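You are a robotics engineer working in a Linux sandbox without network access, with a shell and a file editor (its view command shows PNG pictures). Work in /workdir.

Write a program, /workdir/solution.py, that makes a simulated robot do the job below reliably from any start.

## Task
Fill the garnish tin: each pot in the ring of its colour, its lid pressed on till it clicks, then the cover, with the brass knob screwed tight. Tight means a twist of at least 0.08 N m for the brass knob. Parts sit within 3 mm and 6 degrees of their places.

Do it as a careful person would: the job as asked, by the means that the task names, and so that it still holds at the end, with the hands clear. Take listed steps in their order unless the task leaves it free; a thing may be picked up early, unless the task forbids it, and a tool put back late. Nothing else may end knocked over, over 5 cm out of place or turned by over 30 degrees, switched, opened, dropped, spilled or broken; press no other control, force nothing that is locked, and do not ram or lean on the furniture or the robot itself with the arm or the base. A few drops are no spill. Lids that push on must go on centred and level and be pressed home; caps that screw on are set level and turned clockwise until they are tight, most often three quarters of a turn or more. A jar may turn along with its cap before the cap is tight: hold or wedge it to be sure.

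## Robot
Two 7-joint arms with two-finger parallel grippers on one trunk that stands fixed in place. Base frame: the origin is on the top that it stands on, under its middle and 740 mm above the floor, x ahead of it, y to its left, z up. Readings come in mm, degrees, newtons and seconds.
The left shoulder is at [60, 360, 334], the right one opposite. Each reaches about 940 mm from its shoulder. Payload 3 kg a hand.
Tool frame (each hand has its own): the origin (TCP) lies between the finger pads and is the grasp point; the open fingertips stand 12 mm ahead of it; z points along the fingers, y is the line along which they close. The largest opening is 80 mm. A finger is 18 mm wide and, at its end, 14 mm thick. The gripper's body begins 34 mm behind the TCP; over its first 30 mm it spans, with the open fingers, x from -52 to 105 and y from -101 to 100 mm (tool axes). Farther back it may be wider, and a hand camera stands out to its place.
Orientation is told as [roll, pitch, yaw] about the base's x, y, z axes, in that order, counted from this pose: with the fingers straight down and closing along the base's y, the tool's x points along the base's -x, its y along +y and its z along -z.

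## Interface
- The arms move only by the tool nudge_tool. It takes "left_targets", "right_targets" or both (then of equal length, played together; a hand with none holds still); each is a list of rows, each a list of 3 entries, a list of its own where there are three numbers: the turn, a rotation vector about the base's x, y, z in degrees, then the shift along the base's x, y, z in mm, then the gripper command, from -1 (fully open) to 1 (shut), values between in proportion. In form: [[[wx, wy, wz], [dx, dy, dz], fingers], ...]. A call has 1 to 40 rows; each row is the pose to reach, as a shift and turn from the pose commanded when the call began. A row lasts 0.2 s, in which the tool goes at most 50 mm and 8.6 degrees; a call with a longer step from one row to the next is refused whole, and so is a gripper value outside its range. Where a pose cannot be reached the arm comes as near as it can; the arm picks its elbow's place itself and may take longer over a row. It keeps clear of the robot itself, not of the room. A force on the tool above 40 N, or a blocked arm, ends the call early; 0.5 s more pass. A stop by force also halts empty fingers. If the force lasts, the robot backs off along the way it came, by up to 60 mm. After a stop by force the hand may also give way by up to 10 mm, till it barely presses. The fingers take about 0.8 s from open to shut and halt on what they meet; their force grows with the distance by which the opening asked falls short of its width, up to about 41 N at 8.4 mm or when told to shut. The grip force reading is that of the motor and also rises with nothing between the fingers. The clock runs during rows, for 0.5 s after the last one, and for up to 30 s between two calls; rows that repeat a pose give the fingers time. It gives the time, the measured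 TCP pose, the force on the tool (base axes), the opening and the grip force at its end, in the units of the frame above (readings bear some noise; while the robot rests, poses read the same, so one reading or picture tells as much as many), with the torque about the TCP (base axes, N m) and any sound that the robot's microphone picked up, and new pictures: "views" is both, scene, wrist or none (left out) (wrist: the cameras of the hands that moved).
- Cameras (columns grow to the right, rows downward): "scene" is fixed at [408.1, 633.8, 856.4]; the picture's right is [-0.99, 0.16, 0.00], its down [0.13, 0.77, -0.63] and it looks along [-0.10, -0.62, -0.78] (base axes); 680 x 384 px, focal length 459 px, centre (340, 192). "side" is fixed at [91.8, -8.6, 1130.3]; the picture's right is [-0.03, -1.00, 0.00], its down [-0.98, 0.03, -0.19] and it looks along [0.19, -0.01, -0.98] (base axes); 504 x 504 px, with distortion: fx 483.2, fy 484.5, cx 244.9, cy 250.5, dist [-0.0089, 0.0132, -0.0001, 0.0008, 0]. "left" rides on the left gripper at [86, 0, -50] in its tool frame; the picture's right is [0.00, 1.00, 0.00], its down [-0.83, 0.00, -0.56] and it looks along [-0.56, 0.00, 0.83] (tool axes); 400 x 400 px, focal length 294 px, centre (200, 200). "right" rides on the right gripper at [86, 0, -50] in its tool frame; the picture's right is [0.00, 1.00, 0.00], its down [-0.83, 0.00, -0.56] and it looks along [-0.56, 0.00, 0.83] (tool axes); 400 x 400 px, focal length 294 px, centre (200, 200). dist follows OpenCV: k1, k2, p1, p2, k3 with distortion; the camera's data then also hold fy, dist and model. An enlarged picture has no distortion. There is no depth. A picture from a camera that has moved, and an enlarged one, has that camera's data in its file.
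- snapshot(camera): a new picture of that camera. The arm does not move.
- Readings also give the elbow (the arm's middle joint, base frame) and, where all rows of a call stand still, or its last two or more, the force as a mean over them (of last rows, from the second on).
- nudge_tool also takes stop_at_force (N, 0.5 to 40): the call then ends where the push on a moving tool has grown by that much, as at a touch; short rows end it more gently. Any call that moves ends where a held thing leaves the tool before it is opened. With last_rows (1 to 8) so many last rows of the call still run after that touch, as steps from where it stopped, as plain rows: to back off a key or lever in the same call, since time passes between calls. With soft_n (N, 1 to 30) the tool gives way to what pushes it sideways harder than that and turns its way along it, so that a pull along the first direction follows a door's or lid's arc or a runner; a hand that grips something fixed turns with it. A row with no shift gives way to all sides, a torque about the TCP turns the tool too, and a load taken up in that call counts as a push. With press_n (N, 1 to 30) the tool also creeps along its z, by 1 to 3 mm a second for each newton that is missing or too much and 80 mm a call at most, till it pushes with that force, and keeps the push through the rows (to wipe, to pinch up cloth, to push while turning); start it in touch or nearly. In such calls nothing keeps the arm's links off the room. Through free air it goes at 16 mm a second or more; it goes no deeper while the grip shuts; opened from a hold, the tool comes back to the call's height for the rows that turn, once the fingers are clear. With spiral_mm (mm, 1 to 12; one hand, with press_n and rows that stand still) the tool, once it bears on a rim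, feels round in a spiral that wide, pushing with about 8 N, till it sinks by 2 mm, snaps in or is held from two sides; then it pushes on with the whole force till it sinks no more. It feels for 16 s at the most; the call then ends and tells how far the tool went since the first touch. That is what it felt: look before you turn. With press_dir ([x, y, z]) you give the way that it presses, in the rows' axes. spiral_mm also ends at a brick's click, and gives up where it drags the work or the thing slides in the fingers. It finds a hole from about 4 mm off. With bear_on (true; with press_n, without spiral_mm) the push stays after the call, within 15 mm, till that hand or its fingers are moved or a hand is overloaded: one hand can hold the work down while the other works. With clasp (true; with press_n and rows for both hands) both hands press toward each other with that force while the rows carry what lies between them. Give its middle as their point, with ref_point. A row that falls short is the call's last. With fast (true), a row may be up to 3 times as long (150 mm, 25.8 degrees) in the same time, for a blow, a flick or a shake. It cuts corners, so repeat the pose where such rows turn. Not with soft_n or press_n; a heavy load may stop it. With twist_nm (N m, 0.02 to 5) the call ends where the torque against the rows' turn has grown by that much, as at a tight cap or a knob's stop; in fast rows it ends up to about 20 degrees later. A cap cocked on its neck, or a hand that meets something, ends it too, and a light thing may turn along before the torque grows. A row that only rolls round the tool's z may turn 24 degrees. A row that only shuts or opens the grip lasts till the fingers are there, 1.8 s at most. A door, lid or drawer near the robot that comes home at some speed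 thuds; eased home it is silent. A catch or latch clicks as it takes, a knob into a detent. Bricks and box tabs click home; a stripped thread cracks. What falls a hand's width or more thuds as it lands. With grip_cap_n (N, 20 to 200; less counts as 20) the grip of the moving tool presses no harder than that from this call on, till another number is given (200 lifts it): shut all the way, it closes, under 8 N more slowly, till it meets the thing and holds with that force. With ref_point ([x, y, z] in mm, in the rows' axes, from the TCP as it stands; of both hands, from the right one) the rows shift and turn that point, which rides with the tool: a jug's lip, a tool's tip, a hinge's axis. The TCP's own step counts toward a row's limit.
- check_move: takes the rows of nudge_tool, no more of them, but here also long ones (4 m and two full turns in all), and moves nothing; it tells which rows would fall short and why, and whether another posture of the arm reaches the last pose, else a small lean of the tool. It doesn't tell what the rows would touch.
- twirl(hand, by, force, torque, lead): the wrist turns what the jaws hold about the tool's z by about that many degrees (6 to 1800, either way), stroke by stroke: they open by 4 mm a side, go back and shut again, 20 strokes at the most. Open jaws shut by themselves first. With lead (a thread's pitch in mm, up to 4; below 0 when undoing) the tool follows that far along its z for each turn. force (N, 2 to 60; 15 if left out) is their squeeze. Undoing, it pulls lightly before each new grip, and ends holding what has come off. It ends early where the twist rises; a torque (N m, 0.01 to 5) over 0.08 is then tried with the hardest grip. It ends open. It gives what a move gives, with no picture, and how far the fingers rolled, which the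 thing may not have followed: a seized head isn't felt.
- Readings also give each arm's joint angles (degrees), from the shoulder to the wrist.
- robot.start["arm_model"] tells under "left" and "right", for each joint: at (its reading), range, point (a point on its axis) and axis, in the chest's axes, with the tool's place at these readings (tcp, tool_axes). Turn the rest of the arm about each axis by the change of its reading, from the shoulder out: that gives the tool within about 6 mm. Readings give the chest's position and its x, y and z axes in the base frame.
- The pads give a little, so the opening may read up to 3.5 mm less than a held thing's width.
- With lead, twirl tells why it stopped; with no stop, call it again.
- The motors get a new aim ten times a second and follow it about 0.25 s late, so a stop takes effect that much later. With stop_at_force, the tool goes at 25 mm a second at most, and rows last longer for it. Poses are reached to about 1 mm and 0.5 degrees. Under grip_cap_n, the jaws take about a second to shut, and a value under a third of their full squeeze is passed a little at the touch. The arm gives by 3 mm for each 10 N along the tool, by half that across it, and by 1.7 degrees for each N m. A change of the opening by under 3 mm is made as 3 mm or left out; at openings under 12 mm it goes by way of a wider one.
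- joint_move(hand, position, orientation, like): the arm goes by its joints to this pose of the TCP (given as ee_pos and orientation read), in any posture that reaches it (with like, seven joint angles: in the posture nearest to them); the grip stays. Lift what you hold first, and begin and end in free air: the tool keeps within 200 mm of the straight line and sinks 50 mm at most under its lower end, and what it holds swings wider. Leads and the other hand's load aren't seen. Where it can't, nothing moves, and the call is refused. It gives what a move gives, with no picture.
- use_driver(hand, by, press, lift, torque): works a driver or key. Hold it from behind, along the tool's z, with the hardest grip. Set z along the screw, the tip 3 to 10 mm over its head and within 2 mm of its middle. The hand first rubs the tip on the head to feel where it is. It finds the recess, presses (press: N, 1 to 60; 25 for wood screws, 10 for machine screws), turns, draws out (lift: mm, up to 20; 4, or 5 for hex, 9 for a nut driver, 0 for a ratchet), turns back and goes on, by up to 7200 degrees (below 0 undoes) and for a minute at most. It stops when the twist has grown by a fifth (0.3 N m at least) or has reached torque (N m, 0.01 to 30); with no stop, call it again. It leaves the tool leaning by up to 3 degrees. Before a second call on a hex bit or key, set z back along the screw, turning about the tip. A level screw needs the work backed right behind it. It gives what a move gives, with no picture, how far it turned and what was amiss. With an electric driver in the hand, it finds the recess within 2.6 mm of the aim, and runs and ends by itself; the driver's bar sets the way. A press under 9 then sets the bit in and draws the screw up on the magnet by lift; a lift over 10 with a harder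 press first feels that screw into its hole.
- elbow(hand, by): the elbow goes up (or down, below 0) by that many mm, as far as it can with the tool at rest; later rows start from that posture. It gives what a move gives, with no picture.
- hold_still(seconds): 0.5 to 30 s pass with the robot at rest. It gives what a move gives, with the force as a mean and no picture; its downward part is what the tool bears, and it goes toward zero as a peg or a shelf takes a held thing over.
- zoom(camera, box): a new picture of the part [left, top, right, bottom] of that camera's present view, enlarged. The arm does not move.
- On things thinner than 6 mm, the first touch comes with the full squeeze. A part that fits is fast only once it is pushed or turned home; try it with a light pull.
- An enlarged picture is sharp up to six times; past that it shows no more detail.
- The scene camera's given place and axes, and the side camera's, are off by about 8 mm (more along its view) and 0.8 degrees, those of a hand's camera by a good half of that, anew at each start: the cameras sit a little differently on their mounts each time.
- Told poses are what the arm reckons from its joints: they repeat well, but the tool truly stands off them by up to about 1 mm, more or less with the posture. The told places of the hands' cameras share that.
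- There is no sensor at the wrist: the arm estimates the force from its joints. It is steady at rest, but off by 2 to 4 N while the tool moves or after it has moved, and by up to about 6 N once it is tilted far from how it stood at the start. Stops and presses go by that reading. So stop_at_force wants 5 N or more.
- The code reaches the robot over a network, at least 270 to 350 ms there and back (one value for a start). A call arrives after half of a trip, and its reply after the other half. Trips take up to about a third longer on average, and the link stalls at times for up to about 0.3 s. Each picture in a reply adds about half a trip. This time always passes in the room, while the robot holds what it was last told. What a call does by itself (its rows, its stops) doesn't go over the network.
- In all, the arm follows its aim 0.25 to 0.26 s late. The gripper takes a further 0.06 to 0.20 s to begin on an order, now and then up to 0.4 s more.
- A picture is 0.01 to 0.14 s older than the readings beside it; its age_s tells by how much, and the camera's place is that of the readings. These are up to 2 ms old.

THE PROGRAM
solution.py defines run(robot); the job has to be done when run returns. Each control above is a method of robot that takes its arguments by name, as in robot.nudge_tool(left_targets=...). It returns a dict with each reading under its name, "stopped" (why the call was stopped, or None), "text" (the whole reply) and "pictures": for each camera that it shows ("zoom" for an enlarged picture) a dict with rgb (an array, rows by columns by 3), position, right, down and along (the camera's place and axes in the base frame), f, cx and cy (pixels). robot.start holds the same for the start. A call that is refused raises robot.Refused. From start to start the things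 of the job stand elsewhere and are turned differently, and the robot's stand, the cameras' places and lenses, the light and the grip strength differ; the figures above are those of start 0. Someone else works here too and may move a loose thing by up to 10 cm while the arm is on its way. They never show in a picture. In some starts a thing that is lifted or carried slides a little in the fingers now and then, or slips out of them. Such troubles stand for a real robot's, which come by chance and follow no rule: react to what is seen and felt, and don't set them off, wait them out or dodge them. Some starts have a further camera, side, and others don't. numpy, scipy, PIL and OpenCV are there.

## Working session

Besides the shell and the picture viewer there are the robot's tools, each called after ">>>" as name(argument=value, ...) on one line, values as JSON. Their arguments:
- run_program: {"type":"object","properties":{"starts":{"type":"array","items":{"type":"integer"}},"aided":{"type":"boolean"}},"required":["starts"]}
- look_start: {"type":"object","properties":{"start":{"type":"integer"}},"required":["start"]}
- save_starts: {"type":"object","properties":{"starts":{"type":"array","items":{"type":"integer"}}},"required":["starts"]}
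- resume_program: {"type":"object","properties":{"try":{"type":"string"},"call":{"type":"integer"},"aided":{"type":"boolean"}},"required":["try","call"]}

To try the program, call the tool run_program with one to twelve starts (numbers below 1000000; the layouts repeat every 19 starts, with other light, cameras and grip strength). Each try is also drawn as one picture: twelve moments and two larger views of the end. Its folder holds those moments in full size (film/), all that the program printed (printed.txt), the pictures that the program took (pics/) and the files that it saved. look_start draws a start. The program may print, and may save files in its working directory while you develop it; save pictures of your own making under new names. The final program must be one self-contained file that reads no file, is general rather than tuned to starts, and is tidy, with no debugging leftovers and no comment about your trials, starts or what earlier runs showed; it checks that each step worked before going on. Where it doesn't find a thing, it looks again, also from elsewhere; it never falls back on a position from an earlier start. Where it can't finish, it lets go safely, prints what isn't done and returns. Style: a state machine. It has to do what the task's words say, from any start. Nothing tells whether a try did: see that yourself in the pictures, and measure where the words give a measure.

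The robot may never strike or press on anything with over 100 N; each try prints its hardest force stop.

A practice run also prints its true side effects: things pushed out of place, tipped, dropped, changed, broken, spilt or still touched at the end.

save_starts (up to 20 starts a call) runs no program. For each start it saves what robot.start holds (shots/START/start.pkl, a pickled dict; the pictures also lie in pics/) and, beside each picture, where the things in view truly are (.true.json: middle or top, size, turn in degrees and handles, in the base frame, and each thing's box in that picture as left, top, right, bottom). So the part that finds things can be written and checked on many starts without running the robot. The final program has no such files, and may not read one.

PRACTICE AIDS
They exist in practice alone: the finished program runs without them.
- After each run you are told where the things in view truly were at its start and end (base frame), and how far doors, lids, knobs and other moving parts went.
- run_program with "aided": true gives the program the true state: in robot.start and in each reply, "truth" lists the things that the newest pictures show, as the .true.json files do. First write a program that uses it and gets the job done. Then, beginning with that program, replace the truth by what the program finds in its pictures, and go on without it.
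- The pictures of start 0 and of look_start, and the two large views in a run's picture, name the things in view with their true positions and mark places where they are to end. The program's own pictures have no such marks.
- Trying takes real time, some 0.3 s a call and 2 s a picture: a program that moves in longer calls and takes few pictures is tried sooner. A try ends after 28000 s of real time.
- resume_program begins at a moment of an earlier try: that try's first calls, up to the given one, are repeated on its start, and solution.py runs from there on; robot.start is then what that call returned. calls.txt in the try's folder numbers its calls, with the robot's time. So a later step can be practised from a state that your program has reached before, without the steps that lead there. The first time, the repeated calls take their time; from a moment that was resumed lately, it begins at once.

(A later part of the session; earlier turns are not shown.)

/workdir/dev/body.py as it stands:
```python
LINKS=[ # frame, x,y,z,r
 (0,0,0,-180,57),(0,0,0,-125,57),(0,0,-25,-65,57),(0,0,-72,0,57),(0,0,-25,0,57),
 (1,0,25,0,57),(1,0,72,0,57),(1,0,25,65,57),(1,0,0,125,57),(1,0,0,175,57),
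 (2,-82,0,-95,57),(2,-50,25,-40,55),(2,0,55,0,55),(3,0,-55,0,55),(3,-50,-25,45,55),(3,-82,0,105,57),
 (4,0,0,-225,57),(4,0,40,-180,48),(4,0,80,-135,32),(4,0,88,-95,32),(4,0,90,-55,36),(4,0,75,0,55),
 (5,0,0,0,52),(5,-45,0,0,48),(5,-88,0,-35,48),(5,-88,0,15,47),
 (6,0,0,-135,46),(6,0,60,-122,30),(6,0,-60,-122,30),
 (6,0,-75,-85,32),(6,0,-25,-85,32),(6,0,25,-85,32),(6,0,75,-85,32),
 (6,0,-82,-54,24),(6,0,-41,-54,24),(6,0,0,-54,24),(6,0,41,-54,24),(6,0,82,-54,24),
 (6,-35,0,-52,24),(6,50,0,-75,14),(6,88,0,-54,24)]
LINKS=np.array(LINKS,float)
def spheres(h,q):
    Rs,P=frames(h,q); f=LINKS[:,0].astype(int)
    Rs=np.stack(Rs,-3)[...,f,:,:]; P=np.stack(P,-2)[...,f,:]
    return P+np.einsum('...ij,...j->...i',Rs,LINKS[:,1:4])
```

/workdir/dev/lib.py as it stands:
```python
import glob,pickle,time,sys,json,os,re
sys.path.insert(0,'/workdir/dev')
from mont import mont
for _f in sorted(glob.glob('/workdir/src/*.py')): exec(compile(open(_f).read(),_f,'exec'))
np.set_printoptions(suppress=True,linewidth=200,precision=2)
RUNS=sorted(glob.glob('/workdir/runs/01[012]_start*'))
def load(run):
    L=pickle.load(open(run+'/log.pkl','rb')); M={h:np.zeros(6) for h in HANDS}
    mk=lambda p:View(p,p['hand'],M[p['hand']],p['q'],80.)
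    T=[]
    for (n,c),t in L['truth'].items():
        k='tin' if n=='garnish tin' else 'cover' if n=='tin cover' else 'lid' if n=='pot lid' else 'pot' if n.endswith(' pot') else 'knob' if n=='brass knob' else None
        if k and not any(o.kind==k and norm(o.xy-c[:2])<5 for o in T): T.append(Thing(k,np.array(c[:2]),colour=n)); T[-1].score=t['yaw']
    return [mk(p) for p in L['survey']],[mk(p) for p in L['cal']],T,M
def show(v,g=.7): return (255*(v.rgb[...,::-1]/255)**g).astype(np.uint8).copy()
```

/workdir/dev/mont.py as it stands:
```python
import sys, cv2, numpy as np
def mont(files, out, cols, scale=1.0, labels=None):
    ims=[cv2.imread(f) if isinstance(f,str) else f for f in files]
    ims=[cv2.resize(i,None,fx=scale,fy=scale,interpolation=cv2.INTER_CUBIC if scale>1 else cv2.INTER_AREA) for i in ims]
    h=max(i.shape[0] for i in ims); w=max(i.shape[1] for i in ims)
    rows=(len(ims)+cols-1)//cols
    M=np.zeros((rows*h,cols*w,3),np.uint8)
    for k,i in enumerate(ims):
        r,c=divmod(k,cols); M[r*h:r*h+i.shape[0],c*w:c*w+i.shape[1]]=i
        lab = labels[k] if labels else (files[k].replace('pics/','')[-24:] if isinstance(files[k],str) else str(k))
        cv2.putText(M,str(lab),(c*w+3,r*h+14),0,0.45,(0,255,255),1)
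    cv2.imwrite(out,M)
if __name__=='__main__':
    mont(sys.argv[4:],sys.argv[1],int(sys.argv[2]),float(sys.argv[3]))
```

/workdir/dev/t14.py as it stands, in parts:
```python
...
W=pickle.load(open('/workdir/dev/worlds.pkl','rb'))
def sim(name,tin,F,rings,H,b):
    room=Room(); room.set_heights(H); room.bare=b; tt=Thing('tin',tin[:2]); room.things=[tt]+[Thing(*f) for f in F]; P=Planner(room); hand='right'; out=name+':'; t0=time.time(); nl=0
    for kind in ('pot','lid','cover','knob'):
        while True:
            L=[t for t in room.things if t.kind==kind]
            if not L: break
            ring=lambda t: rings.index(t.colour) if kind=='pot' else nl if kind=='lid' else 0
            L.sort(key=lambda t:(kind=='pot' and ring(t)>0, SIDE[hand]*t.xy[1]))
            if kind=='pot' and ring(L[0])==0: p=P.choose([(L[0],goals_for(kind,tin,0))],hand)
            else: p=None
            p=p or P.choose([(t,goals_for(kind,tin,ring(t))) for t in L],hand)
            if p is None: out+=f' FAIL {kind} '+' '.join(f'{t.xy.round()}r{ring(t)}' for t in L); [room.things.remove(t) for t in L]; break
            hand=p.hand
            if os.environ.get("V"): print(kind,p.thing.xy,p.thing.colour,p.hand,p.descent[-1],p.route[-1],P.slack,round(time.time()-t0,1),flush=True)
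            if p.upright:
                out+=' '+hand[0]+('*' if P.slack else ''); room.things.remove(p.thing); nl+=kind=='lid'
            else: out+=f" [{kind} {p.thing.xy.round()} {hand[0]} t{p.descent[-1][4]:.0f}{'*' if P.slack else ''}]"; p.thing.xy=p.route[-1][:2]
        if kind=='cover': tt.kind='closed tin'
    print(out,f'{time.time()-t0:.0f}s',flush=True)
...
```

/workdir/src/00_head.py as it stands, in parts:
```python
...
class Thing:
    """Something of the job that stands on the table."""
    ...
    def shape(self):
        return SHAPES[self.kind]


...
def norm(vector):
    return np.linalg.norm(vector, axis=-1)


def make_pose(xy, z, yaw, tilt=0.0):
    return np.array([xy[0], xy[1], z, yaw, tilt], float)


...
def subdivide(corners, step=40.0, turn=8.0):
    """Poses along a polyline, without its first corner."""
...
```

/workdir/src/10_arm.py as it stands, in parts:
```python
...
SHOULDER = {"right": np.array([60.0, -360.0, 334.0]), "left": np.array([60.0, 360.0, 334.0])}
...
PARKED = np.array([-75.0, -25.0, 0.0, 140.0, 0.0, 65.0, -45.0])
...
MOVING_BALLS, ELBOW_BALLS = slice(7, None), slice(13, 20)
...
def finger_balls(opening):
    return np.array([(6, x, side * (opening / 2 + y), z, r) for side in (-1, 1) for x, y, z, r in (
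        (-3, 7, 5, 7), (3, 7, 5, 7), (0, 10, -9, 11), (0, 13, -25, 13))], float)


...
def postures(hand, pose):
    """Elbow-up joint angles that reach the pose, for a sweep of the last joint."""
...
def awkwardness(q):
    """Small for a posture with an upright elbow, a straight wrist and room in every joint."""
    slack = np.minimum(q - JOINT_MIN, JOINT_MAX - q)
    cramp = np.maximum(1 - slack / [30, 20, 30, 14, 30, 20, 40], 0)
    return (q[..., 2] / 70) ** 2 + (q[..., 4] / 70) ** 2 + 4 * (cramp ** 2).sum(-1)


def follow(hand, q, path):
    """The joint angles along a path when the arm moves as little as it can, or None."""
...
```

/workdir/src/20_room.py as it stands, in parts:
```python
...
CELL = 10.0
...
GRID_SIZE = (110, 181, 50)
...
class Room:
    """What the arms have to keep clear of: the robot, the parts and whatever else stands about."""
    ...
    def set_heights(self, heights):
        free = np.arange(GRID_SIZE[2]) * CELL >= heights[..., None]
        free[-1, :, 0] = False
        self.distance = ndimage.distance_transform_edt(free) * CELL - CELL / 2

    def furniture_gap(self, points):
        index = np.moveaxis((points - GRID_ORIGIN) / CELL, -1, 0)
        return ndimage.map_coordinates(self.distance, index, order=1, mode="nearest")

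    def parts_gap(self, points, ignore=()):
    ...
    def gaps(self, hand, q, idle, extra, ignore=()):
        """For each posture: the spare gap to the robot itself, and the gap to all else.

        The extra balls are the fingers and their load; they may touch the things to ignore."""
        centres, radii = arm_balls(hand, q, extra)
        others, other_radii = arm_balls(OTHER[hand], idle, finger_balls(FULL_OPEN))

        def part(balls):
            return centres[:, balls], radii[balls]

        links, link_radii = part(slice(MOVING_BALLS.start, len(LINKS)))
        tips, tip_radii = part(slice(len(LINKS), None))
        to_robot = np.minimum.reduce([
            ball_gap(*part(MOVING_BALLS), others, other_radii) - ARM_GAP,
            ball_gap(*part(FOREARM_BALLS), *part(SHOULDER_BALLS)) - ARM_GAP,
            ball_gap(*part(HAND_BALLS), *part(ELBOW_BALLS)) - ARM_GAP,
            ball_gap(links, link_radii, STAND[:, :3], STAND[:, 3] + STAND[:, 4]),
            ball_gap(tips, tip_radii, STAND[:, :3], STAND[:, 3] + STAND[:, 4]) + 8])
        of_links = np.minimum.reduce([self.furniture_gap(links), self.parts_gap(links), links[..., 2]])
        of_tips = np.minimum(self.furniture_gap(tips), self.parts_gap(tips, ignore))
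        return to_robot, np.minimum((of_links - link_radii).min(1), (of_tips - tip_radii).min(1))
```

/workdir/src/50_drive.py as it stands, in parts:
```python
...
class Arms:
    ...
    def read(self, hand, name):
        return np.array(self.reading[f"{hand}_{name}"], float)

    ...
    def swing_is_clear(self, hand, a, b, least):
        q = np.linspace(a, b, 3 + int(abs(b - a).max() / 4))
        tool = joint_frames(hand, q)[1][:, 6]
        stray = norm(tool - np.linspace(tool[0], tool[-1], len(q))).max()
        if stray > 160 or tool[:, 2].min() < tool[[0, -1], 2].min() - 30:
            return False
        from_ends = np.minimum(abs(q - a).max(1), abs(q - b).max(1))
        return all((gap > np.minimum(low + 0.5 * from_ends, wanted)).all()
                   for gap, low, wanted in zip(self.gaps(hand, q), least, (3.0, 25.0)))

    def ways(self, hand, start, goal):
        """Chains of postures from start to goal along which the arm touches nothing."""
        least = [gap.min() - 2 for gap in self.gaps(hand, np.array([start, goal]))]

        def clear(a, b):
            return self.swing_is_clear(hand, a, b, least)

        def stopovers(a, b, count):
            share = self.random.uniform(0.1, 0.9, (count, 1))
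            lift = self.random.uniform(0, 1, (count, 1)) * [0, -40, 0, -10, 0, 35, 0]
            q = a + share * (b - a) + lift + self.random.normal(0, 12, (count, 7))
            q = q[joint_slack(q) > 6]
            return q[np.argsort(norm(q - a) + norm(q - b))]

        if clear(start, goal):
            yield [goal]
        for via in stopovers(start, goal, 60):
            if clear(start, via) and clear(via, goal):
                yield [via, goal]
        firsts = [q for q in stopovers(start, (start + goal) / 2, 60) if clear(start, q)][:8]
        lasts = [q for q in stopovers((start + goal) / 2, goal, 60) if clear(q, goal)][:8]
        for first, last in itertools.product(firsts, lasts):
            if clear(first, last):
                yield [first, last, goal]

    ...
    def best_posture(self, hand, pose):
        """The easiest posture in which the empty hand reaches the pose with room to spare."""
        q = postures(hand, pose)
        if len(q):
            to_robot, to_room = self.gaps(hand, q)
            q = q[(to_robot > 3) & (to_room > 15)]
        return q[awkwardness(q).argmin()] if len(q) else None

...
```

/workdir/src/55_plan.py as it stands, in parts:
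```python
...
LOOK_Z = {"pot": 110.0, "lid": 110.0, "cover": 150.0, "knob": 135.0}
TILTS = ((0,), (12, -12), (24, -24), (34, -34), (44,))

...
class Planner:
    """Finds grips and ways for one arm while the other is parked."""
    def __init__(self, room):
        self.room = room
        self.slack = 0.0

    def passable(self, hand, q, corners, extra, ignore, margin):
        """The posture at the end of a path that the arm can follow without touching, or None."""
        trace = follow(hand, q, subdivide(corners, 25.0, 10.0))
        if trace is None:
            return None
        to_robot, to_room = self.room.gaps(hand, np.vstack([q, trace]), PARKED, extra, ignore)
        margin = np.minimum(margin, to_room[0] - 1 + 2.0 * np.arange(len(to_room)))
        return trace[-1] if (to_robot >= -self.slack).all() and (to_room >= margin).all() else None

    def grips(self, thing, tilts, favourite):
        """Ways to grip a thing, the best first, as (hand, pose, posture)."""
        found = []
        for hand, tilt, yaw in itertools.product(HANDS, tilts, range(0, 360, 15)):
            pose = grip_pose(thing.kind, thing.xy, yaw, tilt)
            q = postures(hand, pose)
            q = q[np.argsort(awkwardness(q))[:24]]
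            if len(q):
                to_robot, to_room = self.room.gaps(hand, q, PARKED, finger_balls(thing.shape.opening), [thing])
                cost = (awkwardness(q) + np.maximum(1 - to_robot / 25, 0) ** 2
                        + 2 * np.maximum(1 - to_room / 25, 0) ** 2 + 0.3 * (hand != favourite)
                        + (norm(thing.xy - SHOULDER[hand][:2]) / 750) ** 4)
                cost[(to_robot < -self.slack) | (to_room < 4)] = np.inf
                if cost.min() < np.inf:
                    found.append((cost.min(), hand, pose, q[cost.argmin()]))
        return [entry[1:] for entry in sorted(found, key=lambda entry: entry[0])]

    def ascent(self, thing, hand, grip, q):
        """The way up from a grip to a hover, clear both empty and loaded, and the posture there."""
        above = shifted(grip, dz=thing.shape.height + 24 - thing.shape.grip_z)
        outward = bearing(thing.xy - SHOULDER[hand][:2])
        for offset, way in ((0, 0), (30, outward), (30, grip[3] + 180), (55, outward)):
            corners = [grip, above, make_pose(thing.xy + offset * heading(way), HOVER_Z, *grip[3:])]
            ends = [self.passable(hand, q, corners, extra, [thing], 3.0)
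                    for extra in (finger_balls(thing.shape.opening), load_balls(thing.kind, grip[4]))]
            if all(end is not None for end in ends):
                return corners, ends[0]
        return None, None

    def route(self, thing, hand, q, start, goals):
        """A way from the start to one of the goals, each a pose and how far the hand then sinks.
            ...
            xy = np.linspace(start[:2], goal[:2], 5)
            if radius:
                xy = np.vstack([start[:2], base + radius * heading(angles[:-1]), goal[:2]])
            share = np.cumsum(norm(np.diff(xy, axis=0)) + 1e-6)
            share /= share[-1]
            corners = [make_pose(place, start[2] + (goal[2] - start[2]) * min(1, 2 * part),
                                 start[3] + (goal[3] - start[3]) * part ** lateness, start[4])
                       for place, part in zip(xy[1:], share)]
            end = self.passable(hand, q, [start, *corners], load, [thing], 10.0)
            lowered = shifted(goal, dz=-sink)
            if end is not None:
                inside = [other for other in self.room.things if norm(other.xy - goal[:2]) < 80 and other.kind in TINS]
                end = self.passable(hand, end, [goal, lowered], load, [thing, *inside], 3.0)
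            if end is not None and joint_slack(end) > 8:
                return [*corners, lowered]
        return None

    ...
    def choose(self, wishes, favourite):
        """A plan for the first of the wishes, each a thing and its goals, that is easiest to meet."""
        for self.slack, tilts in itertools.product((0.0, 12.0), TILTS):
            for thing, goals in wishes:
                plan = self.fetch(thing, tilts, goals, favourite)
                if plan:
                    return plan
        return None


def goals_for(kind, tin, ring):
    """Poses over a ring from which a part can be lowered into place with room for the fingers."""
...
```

```bash
cd /workdir && python3 - <<'E'
s=open('src/20_room.py').read()
s=s.replace('''        self.distance = ndimage.distance_transform_edt(free) * CELL - CELL / 2
''','''        outside, inside = ndimage.distance_transform_edt(free), ndimage.distance_transform_edt(~free)
        self.distance = CELL * np.where(free, outside - 0.5, 0.5 - inside)
''')
s=s.replace('''"""For each posture: the spare gap to the robot itself, and the gap to all else.''','''"""For each posture: the spare gap to the robot, and the gaps to the parts and to the furniture.''')
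a=s.index('        of_links =')
s=s[:a]+'''        to_parts = np.minimum((np.minimum(self.parts_gap(links), links[..., 2]) - link_radii).min(1),
                              (self.parts_gap(tips, ignore) - tip_radii).min(1))
        moving, moving_radii = part(MOVING_BALLS)
        return np.c_[to_robot, to_parts, (self.furniture_gap(moving) - moving_radii).min(1)]
'''
open('src/20_room.py','w').write(s)

s=open('src/50_drive.py').read()
s=s.replace('''        return all((gap > np.minimum(low + 0.5 * from_ends, wanted)).all()
                   for gap, low, wanted in zip(self.gaps(hand, q), least, (3.0, 25.0)))
''','''        return (self.gaps(hand, q) > np.minimum(least + 0.5 * from_ends[:, None], (3.0, 25.0, 25.0))).all()
''')
s=s.replace("least = [gap.min() - 2 for gap in self.gaps(hand, np.array([start, goal]))]","least = self.gaps(hand, np.array([start, goal])).min(0) - 2")
s=s.replace('''            to_robot, to_room = self.gaps(hand, q)
            q = q[(to_robot > 3) & (to_room > 15)]
''','''            q = q[(self.gaps(hand, q) > (3.0, 15.0, 15.0)).all(1)]
''')
open('src/50_drive.py','w').write(s)

s=open('src/55_plan.py').read()
s=s.replace('''TILTS = ((0,),''','''# Gaps to the robot, the parts and the furniture: near a part, on the way, and what may be given up.
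NEAR_GAPS, WAY_GAPS, SLACK = np.array([0.0, 4.0, 4.0]), np.array([0.0, 10.0, 12.0]), np.array([12.0, 2.0, 20.0])
TILTS = ((0,),''')
s=s.replace('''        to_robot, to_room = self.room.gaps(hand, np.vstack([q, trace]), PARKED, extra, ignore)
        margin = np.minimum(margin, to_room[0] - 1 + 2.0 * np.arange(len(to_room)))
        return trace[-1] if (to_robot >= -self.slack).all() and (to_room >= margin).all() else None
''','''        gaps = self.room.gaps(hand, np.vstack([q, trace]), PARKED, extra, ignore)
        at_first = gaps[0] - 1.5 + 0.1 * norm(path[:, :2] - corners[0][:2])[:, None]
        return trace[-1] if (gaps[1:] >= np.minimum(margins - self.slack, at_first)).all() else None
''')
s=s.replace('''        trace = follow(hand, q, subdivide(corners, 25.0, 10.0))
''','''        path = subdivide(corners, 25.0, 10.0)
        trace = follow(hand, q, path)
''').replace("extra, ignore, margin):","extra, ignore, margins):")
s=s.replace('''                to_robot, to_room = self.room.gaps(hand, q, PARKED, finger_balls(thing.shape.opening), [thing])
                cost = (awkwardness(q) + np.maximum(1 - to_robot / 25, 0) ** 2
                        + 2 * np.maximum(1 - to_room / 25, 0) ** 2 + 0.3 * (hand != favourite)
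                        + (norm(thing.xy - SHOULDER[hand][:2]) / 750) ** 4)
                cost[(to_robot < -self.slack) | (to_room < 4)] = np.inf
''','''                gaps = self.room.gaps(hand, q, PARKED, finger_balls(thing.shape.opening), [thing])
                cost = (awkwardness(q) + np.maximum(1 - gaps / 25, 0) ** 2 @ [1, 2, 2]
                        + 0.3 * (hand != favourite) + (norm(thing.xy - SHOULDER[hand][:2]) / 720) ** 6)
                cost[(gaps < NEAR_GAPS - self.slack).any(1)] = np.inf
''')
s=s.replace("[thing], 3.0)","[thing], NEAR_GAPS)").replace("[thing], 10.0)","[thing], WAY_GAPS)").replace("*inside], 3.0)","*inside], NEAR_GAPS)")
s=s.replace("itertools.product((0.0, 12.0), TILTS)","itertools.product((0 * SLACK, SLACK), TILTS)").replace("self.slack = 0.0","self.slack = 0 * SLACK")
open('src/55_plan.py','w').write(s)
s=open('dev/t14.py').read()
s=s.replace("if P.slack else","if P.slack.any() else").replace("p.thing.xy=p.route[-1][:2]","p.thing.xy=p.route[-1][:2]; p.thing.tries+=1\n            if p.thing.tries>2: out+=' LOOP'; room.things.remove(p.thing)")
open('dev/t14.py','w').write(s)
E
cat > dev/t15.py <<'E'
__name__='x'; exec(open('/workdir/dev/t14.py').read())
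room=Room(); room.set_heights(np.zeros(GRID_SIZE[:2]))
for r in (340,310,290,270,250,230,210):
    o=[]
    for yaw in (0,90,180):
        q=postures('right',make_pose((60+r,-360),30,yaw))
        if len(q): q=q[awkwardness(q).argmin()]; o.append(f"{q.round()} {awkwardness(q):.2f} {room.gaps('right',q[None],PARKED,finger_balls(64))[0,0]:.0f}")
    print(r,*o)
E
python3 dev/t15.py; time timeout 500 python3 dev/t14.py
```

```text
340 [ -8.  15.   3. 163. -20.   2.  15.] 0.30 105 [ -8.  15.   3. 163. -20.   2. -75.] 0.30 105 [  -8.   15.    3.  163.  -20.    2. -165.] 0.30 105
310 [ 22.  15.  -8. 164.  56.   3. -42.] 0.98 98 [  22.   15.   -8.  164.   56.    3. -132.] 0.98 102 [ -22.   15.    8.  164.  -56.    3. -138.] 0.98 54
290 [ 23.  14.  -6. 165.  68.   2. -51.] 1.49 78 [  23.   14.   -6.  165.   68.    2. -141.] 1.49 82 [ -23.   14.    6.  165.  -68.    2. -129.] 1.49 43
270 [ 19.  14.  -0. 166.  79.   0. -60.] 2.02 59 [  19.   14.   -0.  166.   79.    0. -150.] 2.02 63 [ -19.   14.    0.  166.  -79.    0. -120.] 2.02 31
250 [-12.  17.  30. 164.  98.  -9. -81.] 2.45 40 [ 12.  17. -30. 164. -98.  -9.  -9.] 2.45 22 [ 12.  17. -30. 164. -98.  -9. -99.] 2.45 22
230 [  8.  15.  12. 164. 112.  -3. -93.] 2.95 21 [  -8.   15.  -12.  164. -112.   -3.    3.] 2.95 25 [  -8.   15.  -12.  164. -112.   -3.  -87.] 2.95 42
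210 [  14.   14.    6.  165.  124.   -2. -105.] 3.60 3 [ -14.   14.   -6.  165. -124.   -2.   15.] 3.60 7 [ -14.   14.   -6.  165. -124.   -2.  -75.] 3.60 50
start13: r r r r r l l r l r [lid [ 237. -308.] l t-12] l [lid [211. 331.] r t-12] r [lid [ 71. -78.] l t-12] l [lid [ 69. 210.] r t-12] r [cover [390. 359.] l t12] [cover [380. 320.] l t12] [cover [380. 320.] l t12] LOOP r 7s
start19: [pot [ 201. -332.] l t-24] l r r l l r [pot [  71. -230.] l t-24] l r l r l l [lid [223. 326.] r t-12] r [lid [ 246. -427.] l t-12] l l r 4s
start20: [pot [ 191. -280.] l t-12] l l r l r r l r l l l [lid [247. 328.] r t-12] r [lid [155. 240.] r t-12] r [lid [225. 453.] l t34] [lid [110. 630.] l t12] [lid [110. 660.] l t12] LOOP l r 5s
start21: r r [pot [ 344. -533.] r t-12] r [pot [ 610. -508.] r t-12] r [pot [ 395. -444.] r t-12] [pot [ 410. -520.] r t-12] [pot [ 410. -520.] r t-12] LOOP [pot [ 304. -442.] r t24] [pot [ 350. -440.] r t12] [pot [ 350. -440.] r t12] LOOP FAIL pot [ 110. -477.]r0 r l r l l [lid [ 256. -560.] r t12] [lid [ 290. -550.] r t12] [lid [ 290. -550.] r t12] LOOP [lid [ 219. -434.] l t-24] l l r 27s
start22: l r r r l r r l r r [lid [ 349. -235.] r t12] [lid [ 350. -230.] r t12] [lid [ 350. -230.] r t12] LOOP [lid [112. -61.] l t-12] [lid [190. 278.] r t-12] r l [lid [188. 425.] l t44] [lid [ 50. 670.] l t12] [lid [ 70. 650.] l t12] LOOP [cover [347. 368.] l t12] [cover [350. 340.] l t12] [cover [350. 340.] l t12] LOOP [knob [ 379. -351.] r t12] [knob [ 380. -350.] r t12] [knob [ 380. -350.] r t12] LOOP 18s
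start23: r r r r l r [pot [ 386. -467.] r t-12] [pot [ 390. -470.] r t-12] [pot [ 390. -470.] r t-12] LOOP l r l r r [lid [ 150. -253.] l t-12] l [lid [ 39. 188.] r t24] r l l 31s
start24: l l r r r l [pot [ 225. -455.] r t34] [pot [ 230. -570.] r t12] r l r l r r [lid [ 340. -497.] r t12] [lid [ 340. -500.] r t12] [lid [ 340. -500.] r t12] LOOP [lid [ 218. -286.] l t-12] l l r 7s
start25: l l r r r r [pot [ 244. -330.] l t-12] l r l r l l l [lid [221. 320.] r t-12] r l r 4s
start26: [pot [ 217. -337.] l t-12] l l l r l r r l r l r [lid [ 385. -410.] r t12] [lid [ 380. -410.] r t12] [lid [ 380. -410.] r t12] LOOP [lid [177. 292.] r t44] r [lid [   0. -215.] l t-24*] l [cover [346. 231.] l t12] r r 5s
start27: r r l r r l r l r l r l l [lid [254. 398.] l t34] [lid [110. 630.] l t12] [lid [110. 660.] l t12] LOOP l [knob [348. -85.] l t-12] l 4s
start28: [pot [ 208. -338.] l t-12] l r r r l l [pot [ 648. -274.] r t-24] r l r l r l r [lid [114.  45.] r t-12] r [cover [389. 268.] l t12] l r 4s
start29: r r r l l [pot [ 115. -233.] l t-12] l [pot [ 227. -353.] l t-12] l r l r l r l l l [knob [ 216. -436.] l t-24] l 6s
start30: [pot [ 646. -288.] r t-12] r r r l r [pot [ 371. -446.] r t-12] [pot [ 370. -460.] r t-12] [pot [ 370. -460.] r t-12] LOOP [pot [ 391. -333.] r t-12] [pot [ 390. -330.] r t-12] [pot [ 390. -330.] r t-12] LOOP l r l r l l [lid [182. 250.] r t-12] r r r 8s
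start31: r l r r l l [pot [ 268. -374.] l t-12] l l l [lid [234. 328.] r t-12] r [lid [120.  -1.] r t-12] [lid [190. -60.] r t12] [lid [190. -60.] r t12] LOOP [lid [ 99. 216.] r t-12] [lid [190. -60.] r t12] [lid [190. -60.] r t12] LOOP [lid [189. 245.] r t-12] [lid [190. -60.] r t12] [lid [190. -60.] r t12] LOOP [lid [192. 473.] l t34] [lid [110. 630.] l t12] [lid [110. 660.] l t12] LOOP l [knob [ 659. -139.] r t-24] r 48s
start33: [pot [ 94. -28.] r t-34] l r r r l r [pot [ 383. -341.] r t-12] [pot [ 370. -360.] r t12] [pot [ 370. -360.] r t12] LOOP l r l r l l [lid [147. 262.] r t-24] r r r 5s
start34: r r r l r l [pot [ 230. -319.] l t-12] l r l r l [lid [217. 273.] r t-12] r [lid [ 47. 213.] r t-24] r [lid [218. 384.] l t44] [lid [110. 630.] l t12] [lid [110. 660.] l t12] LOOP [cover [379. 322.] l t12] [cover [380. 330.] l t12] [cover [380. 330.] l t12] LOOP l 8s
start35: r r l l r [pot [ 218. -312.] l t-12] l [pot [ 146. -221.] l t-12] l r l r l [lid [215. 297.] r t-12] r [lid [ 236. -405.] l t-12] l [lid [ 72. 224.] r t-24] r l l 7s
start36: [pot [ 166. -248.] l t-12] l r r r r [pot [ 370. -286.] r t-12] r [pot [ 182. -394.] l t-34] r r l r l l [lid [220. 281.] r t-12] r [lid [125.   1.] r t-12] r l [knob [ 197. -512.] r t34] [knob [ 270. -530.] r t12] r 8s
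start37: l l r l l r r r l r l l [lid [101. 224.] r t-12] r [lid [76. 86.] r t-12] r l r 5s
real	3m35.053s
user	3m34.604s
sys	0m0.459s
```

```bash
cd /workdir && cat > dev/t15.py <<'E'
__name__='x'; exec(open('/workdir/dev/t14.py').read())
def dbg(name,kind,xy,ring,keep):
    tin,F,rings,H,b=W[name]
    room=Room(); room.set_heights(H); room.bare=b; tt=Thing('tin',tin[:2]); room.things=[tt]+[Thing(*f) for f in F if f[0] in keep]; P=Planner(room)
    t=min(room.things,key=lambda t:norm(t.xy-xy)); print('==',name,t.kind,t.xy,tin)
    old=P.passable; cnt=[0]
    def pas(hand,q,corners,extra,ignore,margins):
        r=old(hand,q,corners,extra,ignore,margins)
        if r is None and cnt[0]<2:
            cnt[0]+=1; path=subdivide(corners,25.,10.); tr=follow(hand,q,path)
            print('    fail',corners[0].round(),corners[-1].round(),'nofollow' if tr is None else (room.gaps(hand,tr,PARKED,extra,ignore).min(0).round(),room.gaps(hand,tr,PARKED,extra,ignore).argmin(0),len(tr)))
        return r
    P.passable=pas
    G=P.grips(t,(0,),'right'); print(len(G),'grips')
    for h,g,q in G[:2]:
        cnt[0]=0; print(' ',h,g[3],q.round()); co,q=P.ascent(t,h,g,q)
        if co: print('   route',P.route(t,h,q,co[-1],goals_for(kind,tin,ring)) is not None)
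dbg('start22','lid',(349,-235),3,('lid','cover','knob')); dbg('start13','cover',(390,359),0,('cover','knob')); dbg('start23','pot',(386,-467),3,('lid','cover','knob','pot')); dbg('start31','lid',(189,245),3,('lid','cover','knob'));dbg('start28','pot',(648,-274),3,('lid','cover','knob','pot'))
E
python3 dev/t15.py
```

```text
== start22 lid [ 348.59 -235.12] [338.17  85.12  20.15]
48 grips
  right 0.0 [ 36.  16.  -0. 163.  51.   0. -15.]
    fail [ 349. -235.   23.    0.    0.] [ 349. -235.  110.    0.    0.] nofollow
    fail [ 349. -235.   23.    0.    0.] [ 349. -235.  110.    0.    0.] nofollow
  right 15.0 [ 36.  16.  -0. 163.  51.   0. -30.]
    fail [ 349. -235.   23.   15.    0.] [ 349. -235.  110.   15.    0.] nofollow
    fail [ 349. -235.   23.   15.    0.] [ 349. -235.  110.   15.    0.] nofollow
== start13 cover [390.02 358.74] [365.3   54.16  29.97]
46 grips
  left 45.0 [-12.  16.   3. 163. -36.   2.  72.]
    fail [390. 359.  27.  45.   0.] [390. 359. 110.  45.   0.] nofollow
    fail [390. 359.  27.  45.   0.] [390. 359. 110.  45.   0.] nofollow
  left 165.0 [ -12.   16.    3.  163.  -36.    2. -168.]
    fail [390. 359.  27. 165.   0.] [390. 359. 110. 165.   0.] nofollow
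    fail [390. 359.  27. 165.   0.] [390. 359. 110. 165.   0.] nofollow
== start23 pot [ 386.18 -467.44] [412.57 -28.44  25.6 ]
24 grips
  right 120.0 [ -22.   15.    1.  163.   -8.    2. -132.]
   route True
  right 90.0 [ -22.   15.    1.  163.   -8.    2. -102.]
   route True
== start31 lid [188.88 245.08] [337.87  87.16  37.43]
12 grips
  right 165.0 [ 78.  40.   0. 110.  -0.  30. -87.]
    fail [189. 245.  23. 165.   0.] [189. 245. 110. 165.   0.] (array([-17.,  40., 172.]), array([2, 0, 0]), 4)
    fail [189. 245.  23. 165.   0.] [189. 245. 110. 165.   0.] (array([-17.,  40., 172.]), array([2, 0, 0]), 4)
  right 180.0 [  78.   40.    0.  110.   -0.   30. -102.]
    fail [189. 245.  23. 180.   0.] [189. 245. 110. 180.   0.] (array([-17.,  43., 175.]), array([2, 0, 0]), 4)
    fail [189. 245.  23. 180.   0.] [189. 245. 110. 180.   0.] (array([-17.,  40., 175.]), array([2, 0, 0]), 4)
== start28 pot [ 647.59 -273.51] [392.45 -25.27  15.19]
0 grips
```

```bash
cd /workdir && cat > dev/t16.py <<'E'
exec(open('/workdir/dev/lib.py').read())
for r in (360,340,320,300,280,260,240,220):
    o=[]
    for z in (23,60,110):
        q=postures('right',make_pose((60+r,-360),z,0))
        if len(q): 
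            i=abs(q[:,4]).argmin(); j=awkwardness(q).argmin(); o.append(f"z{z} {q[i].round()} {q[j].round()}")
    print(r,*o)
E
python3 dev/t16.py; grep -h "q \[" runs/00[6-9]_start0/printed.txt | head -5; ls runs/00[6-9]_start0; sed -n 1,200p dev/t5.py | head -50
```

```text
360 z23 [  0.  18.   0. 160.   0.   2.   0.] [  0.  18.   0. 160.   0.   2.   0.] z60 [  0.   9.   0. 162.   0.   9.   0.] [  0.   9.   0. 162.   0.   9.   0.] z110 [  0.  -2.   0. 163.   0.  19.   0.] [  0.  -2.   0. 163.   0.  19.   0.]
340 z23 [  0.  16.   0. 163.   0.   0.   0.] [  3.  17.  -0. 163.  12.   0.  -9.] z60 [  0.   7.   0. 166.   0.   7.   0.] [  0.   7.   0. 166.   0.   7.   0.] z110 [  0.  -5.   0. 167.   0.  18.   0.] [  0.  -5.   0. 167.   0.  18.   0.]
320 z23 [  0.  15.   0. 167.   0.  -2.   0.] [ 13.  17.  -1. 163.  48.   1. -36.] z60 [  0.   5.   0. 169.   0.   6.   0.] [ 49.   8. -39. 167.  38.   8. -27.] z110 [  0.  -8.   0. 170.   0.  18.   0.] [  0.  -8.   0. 170.   0.  18.   0.]
300 z23 [  0.  15.   0. 170.   0.  -4.   0.] [ 15.  16.   1. 164.  63.  -0. -48.] z60 [ 41.   5. -32. 171.  30.   5. -21.] [ 75.  12. -59. 167.  60.  12. -42.] z110 [-54. -21.  68. 171.  49.  25. -33.] [ 57. -23. -73. 170. -54.  28.  36.]
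280 z23 [ -5.  15.  15. 171.  36.  -6. -27.] [ 13.  16.   5. 164.  77.  -1. -60.] z60 [ 78.   9. -60. 171.  60.  10. -42.] [ 91.  18. -70. 168.  74.  18. -51.]
260 z23 [-16.  17.  31. 171.  59. -10. -45.] [ 12.  17.   7. 163.  94.  -2. -75.] z60 [-56.  30.  69. 160. 105. -29. -96.] [ -40.   21.   53.  156.  124.  -20. -114.]
240 z23 [-35.  23.  49. 171.  70. -18. -57.] [ 20.  16.   1. 164. 107.  -0. -87.] z60 [-58.  29.  73. 165. 101. -28. -90.] [ -42.   18.   57.  161.  120.  -18. -108.]
220 z23 [ 88.  28. -56. 170. 106.  24. -72.] [ 21.  16.  -1. 164. 119.   0. -99.] z60 [-56.  22.  73. 169. 102. -21. -87.] [ -37.   14.   53.  163.  125.  -14. -111.]
right t 223.2 [370.3, -23.8, 95.4] [-0.3, 0.0, 30.1] F [0.3, -0.6, 0.7] M [0.24, -0.03, 0.06] op 48.6 0.2 q [29.5, 12.7, 16.3, 145.2, -10.0, 23.0, 24.6] None []
right t 226.1 [369.9, -23.7, 95.7] [-0.5, 0.0, 90.2] F [0.6, -0.2, -0.7] M [0.13, 0.05, 0.06] op 48.6 0.1 q [19.2, 13.5, 25.8, 145.3, -16.1, 23.0, -31.1] None []
right t 228.5 [369.9, -23.7, 95.7] [-0.5, 0.0, 90.1] F [0.9, -0.3, -0.5] M [0.14, 0.05, 0.07] op 28.2 40.9 q [19.2, 13.5, 25.8, 145.3, -16.1, 23.0, -31.0] None []
right t 231.6 [370.0, -23.6, 95.6] [-0.6, 0.0, 90.1] F [-4.0, -2.9, 18.5] M [0.08, 0.11, 0.03] op 28.2 41.3 q [19.2, 13.5, 25.7, 145.3, -16.3, 22.8, -30.8] None []
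right t 232.8 [370.0, -23.7, 95.5] [-0.6, -0.2, 89.2] F [-0.5, -0.5, 0.3] M [0.13, 0.04, 0.09] op 28.2 40.4 q [19.2, 13.5, 25.6, 145.4, -16.0, 22.6, -30.1] stopped in row 3 (right hand): the torque grew by the amount asked; the commanded pose is now the measured one []
runs/006_start0:
calls.txt
film
film.png
printed.txt
solution.py

runs/007_start0:
calls.txt
film
film.png
pics
printed.txt
s200.pkl
s200.png
s219.pkl
s219.png
solution.py

runs/008_start0:
calls.txt
film
film.png
log.pkl
pics
printed.txt
solution.py

runs/009_start0:
calls.txt
film
film.png
p0.pkl
p0.png
p1.pkl
p1.png
p2.pkl
p2.png
p3.pkl
p3.png
pics
printed.txt
solution.py
exec(open('base.py').read()); exec(open('kin.py').read()); exec(open('body.py').read())
import re,collections
L=pickle.load(open('../runs/008_start0/log.pkl','rb'))
POLE=[(0,0,20,55),(0,0,70,45),(45,0,108,32),(0,0,108,35),(-50,0,108,35),(-90,0,112,40)]+[(-8-(z-135)*.235,0,z,22) for z in range(150,1000,40)]
BASE=[]
for y in(360,-360): BASE+=[(60,y,30,75),(60,y,105,62),(-20,y-40,30,60),(-20,y+40,30,60),(0,y,80,60)]
FIX=np.array(POLE+BASE,float); f=LINKS[:,0]
def clr(h,Q,oq):
    S=spheres(h,Q); o='left' if h=='right' else 'right'; O=np.c_[spheres(o,np.array(oq)),LINKS[:,4]]
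    def d(A,r,Bc,Br): return (np.linalg.norm(A[:,:,None]-Bc[...,None,:,:],axis=-1)-r[:,None]-Br).min((1,2))
    m=f>=2; a=f>=4; lo=(f<=1)&(np.arange(len(f))<7); hd=f==6; f4=(f==4)&(LINKS[:,3]<-100)|(f==3)
    return np.stack([d(S[:,m],LINKS[m,4],FIX[None,:len(POLE),:3],FIX[:len(POLE),3]),d(S[:,m],LINKS[m,4],FIX[None,len(POLE):,:3],FIX[len(POLE):,3]),d(S[:,m],LINKS[m,4],O[None,:,:3],O[:,3]),d(S[:,a],LINKS[a,4],S[:,lo],LINKS[lo,4]),d(S[:,hd],LINKS[hd,4],S[:,f4],LINKS[f4,4])],1)
out=[]
for h,p,R,ql,qr,t in L:
    k='ok' if 'every row is in reach' in t else 'other' if 'another posture' in t else 'no'
    Q=ik(h,p,R)
    if len(Q)==0: out.append((h,k,-999,-1,0,t,p,None)); continue
    C=clr(h,Q,ql if h=='right' else qr); c=C.min(1); i=c.argmax()
    out.append((h,k,c[i],C[i].argmin(),np.minimum(Q-LO,HI-Q).min(1)[i],t,p,Q[i]))
pickle.dump(out,open('o5.pkl','wb'))
for name,sl in (('own vert',slice(0,230)),('own tilt',slice(230,350)),('pole',slice(350,470)),('other',slice(470,670))):
    print(name)
    for lo,hi in [(-1000,-900),(-900,-20),(-20,-10),(-10,-5),(-5,0),(0,5),(5,10),(10,15),(15,20),(20,30),(30,1000)]:
        c=collections.Counter((o[1],int(o[3])) for o in out[sl] if lo<=o[2]<hi); print('  ',lo,hi,sorted(c.items()))
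print('----')
rows=[]
for h,p,R,ql,qr,t in L:
    k='ok' if 'every row is in reach' in t else 'other' if 'another posture' in t else 'no'
    Q=ik(h,p,R)
    if len(Q)==0: continue
    C=clr(h,Q,ql if h=='right' else qr); c=C[:,1:].min(1); i=c.argmax()
    yaw=R2rpy(R)
    rel=np.degrees(np.arctan2(p[1]+360,p[0]-60))
    if k=='no' and c[i]>27: print('NO ',h,p.round(),yaw.round(),'r',np.hypot(p[0]-60,p[1]+360).round(),'az',rel.round(),C[i].round(),C[:,0].max().round(),Q[i].round(),len(Q))
    if k!='no' and (c[i]<25 or C[:,0].max()<-10): print('YES',h,p.round(),yaw.round(),'r',np.hypot(p[0]-60,p[1]+360).round(),'az',rel.round(),C[i].round(),C[:,0].max().round(),Q[i].round())
```

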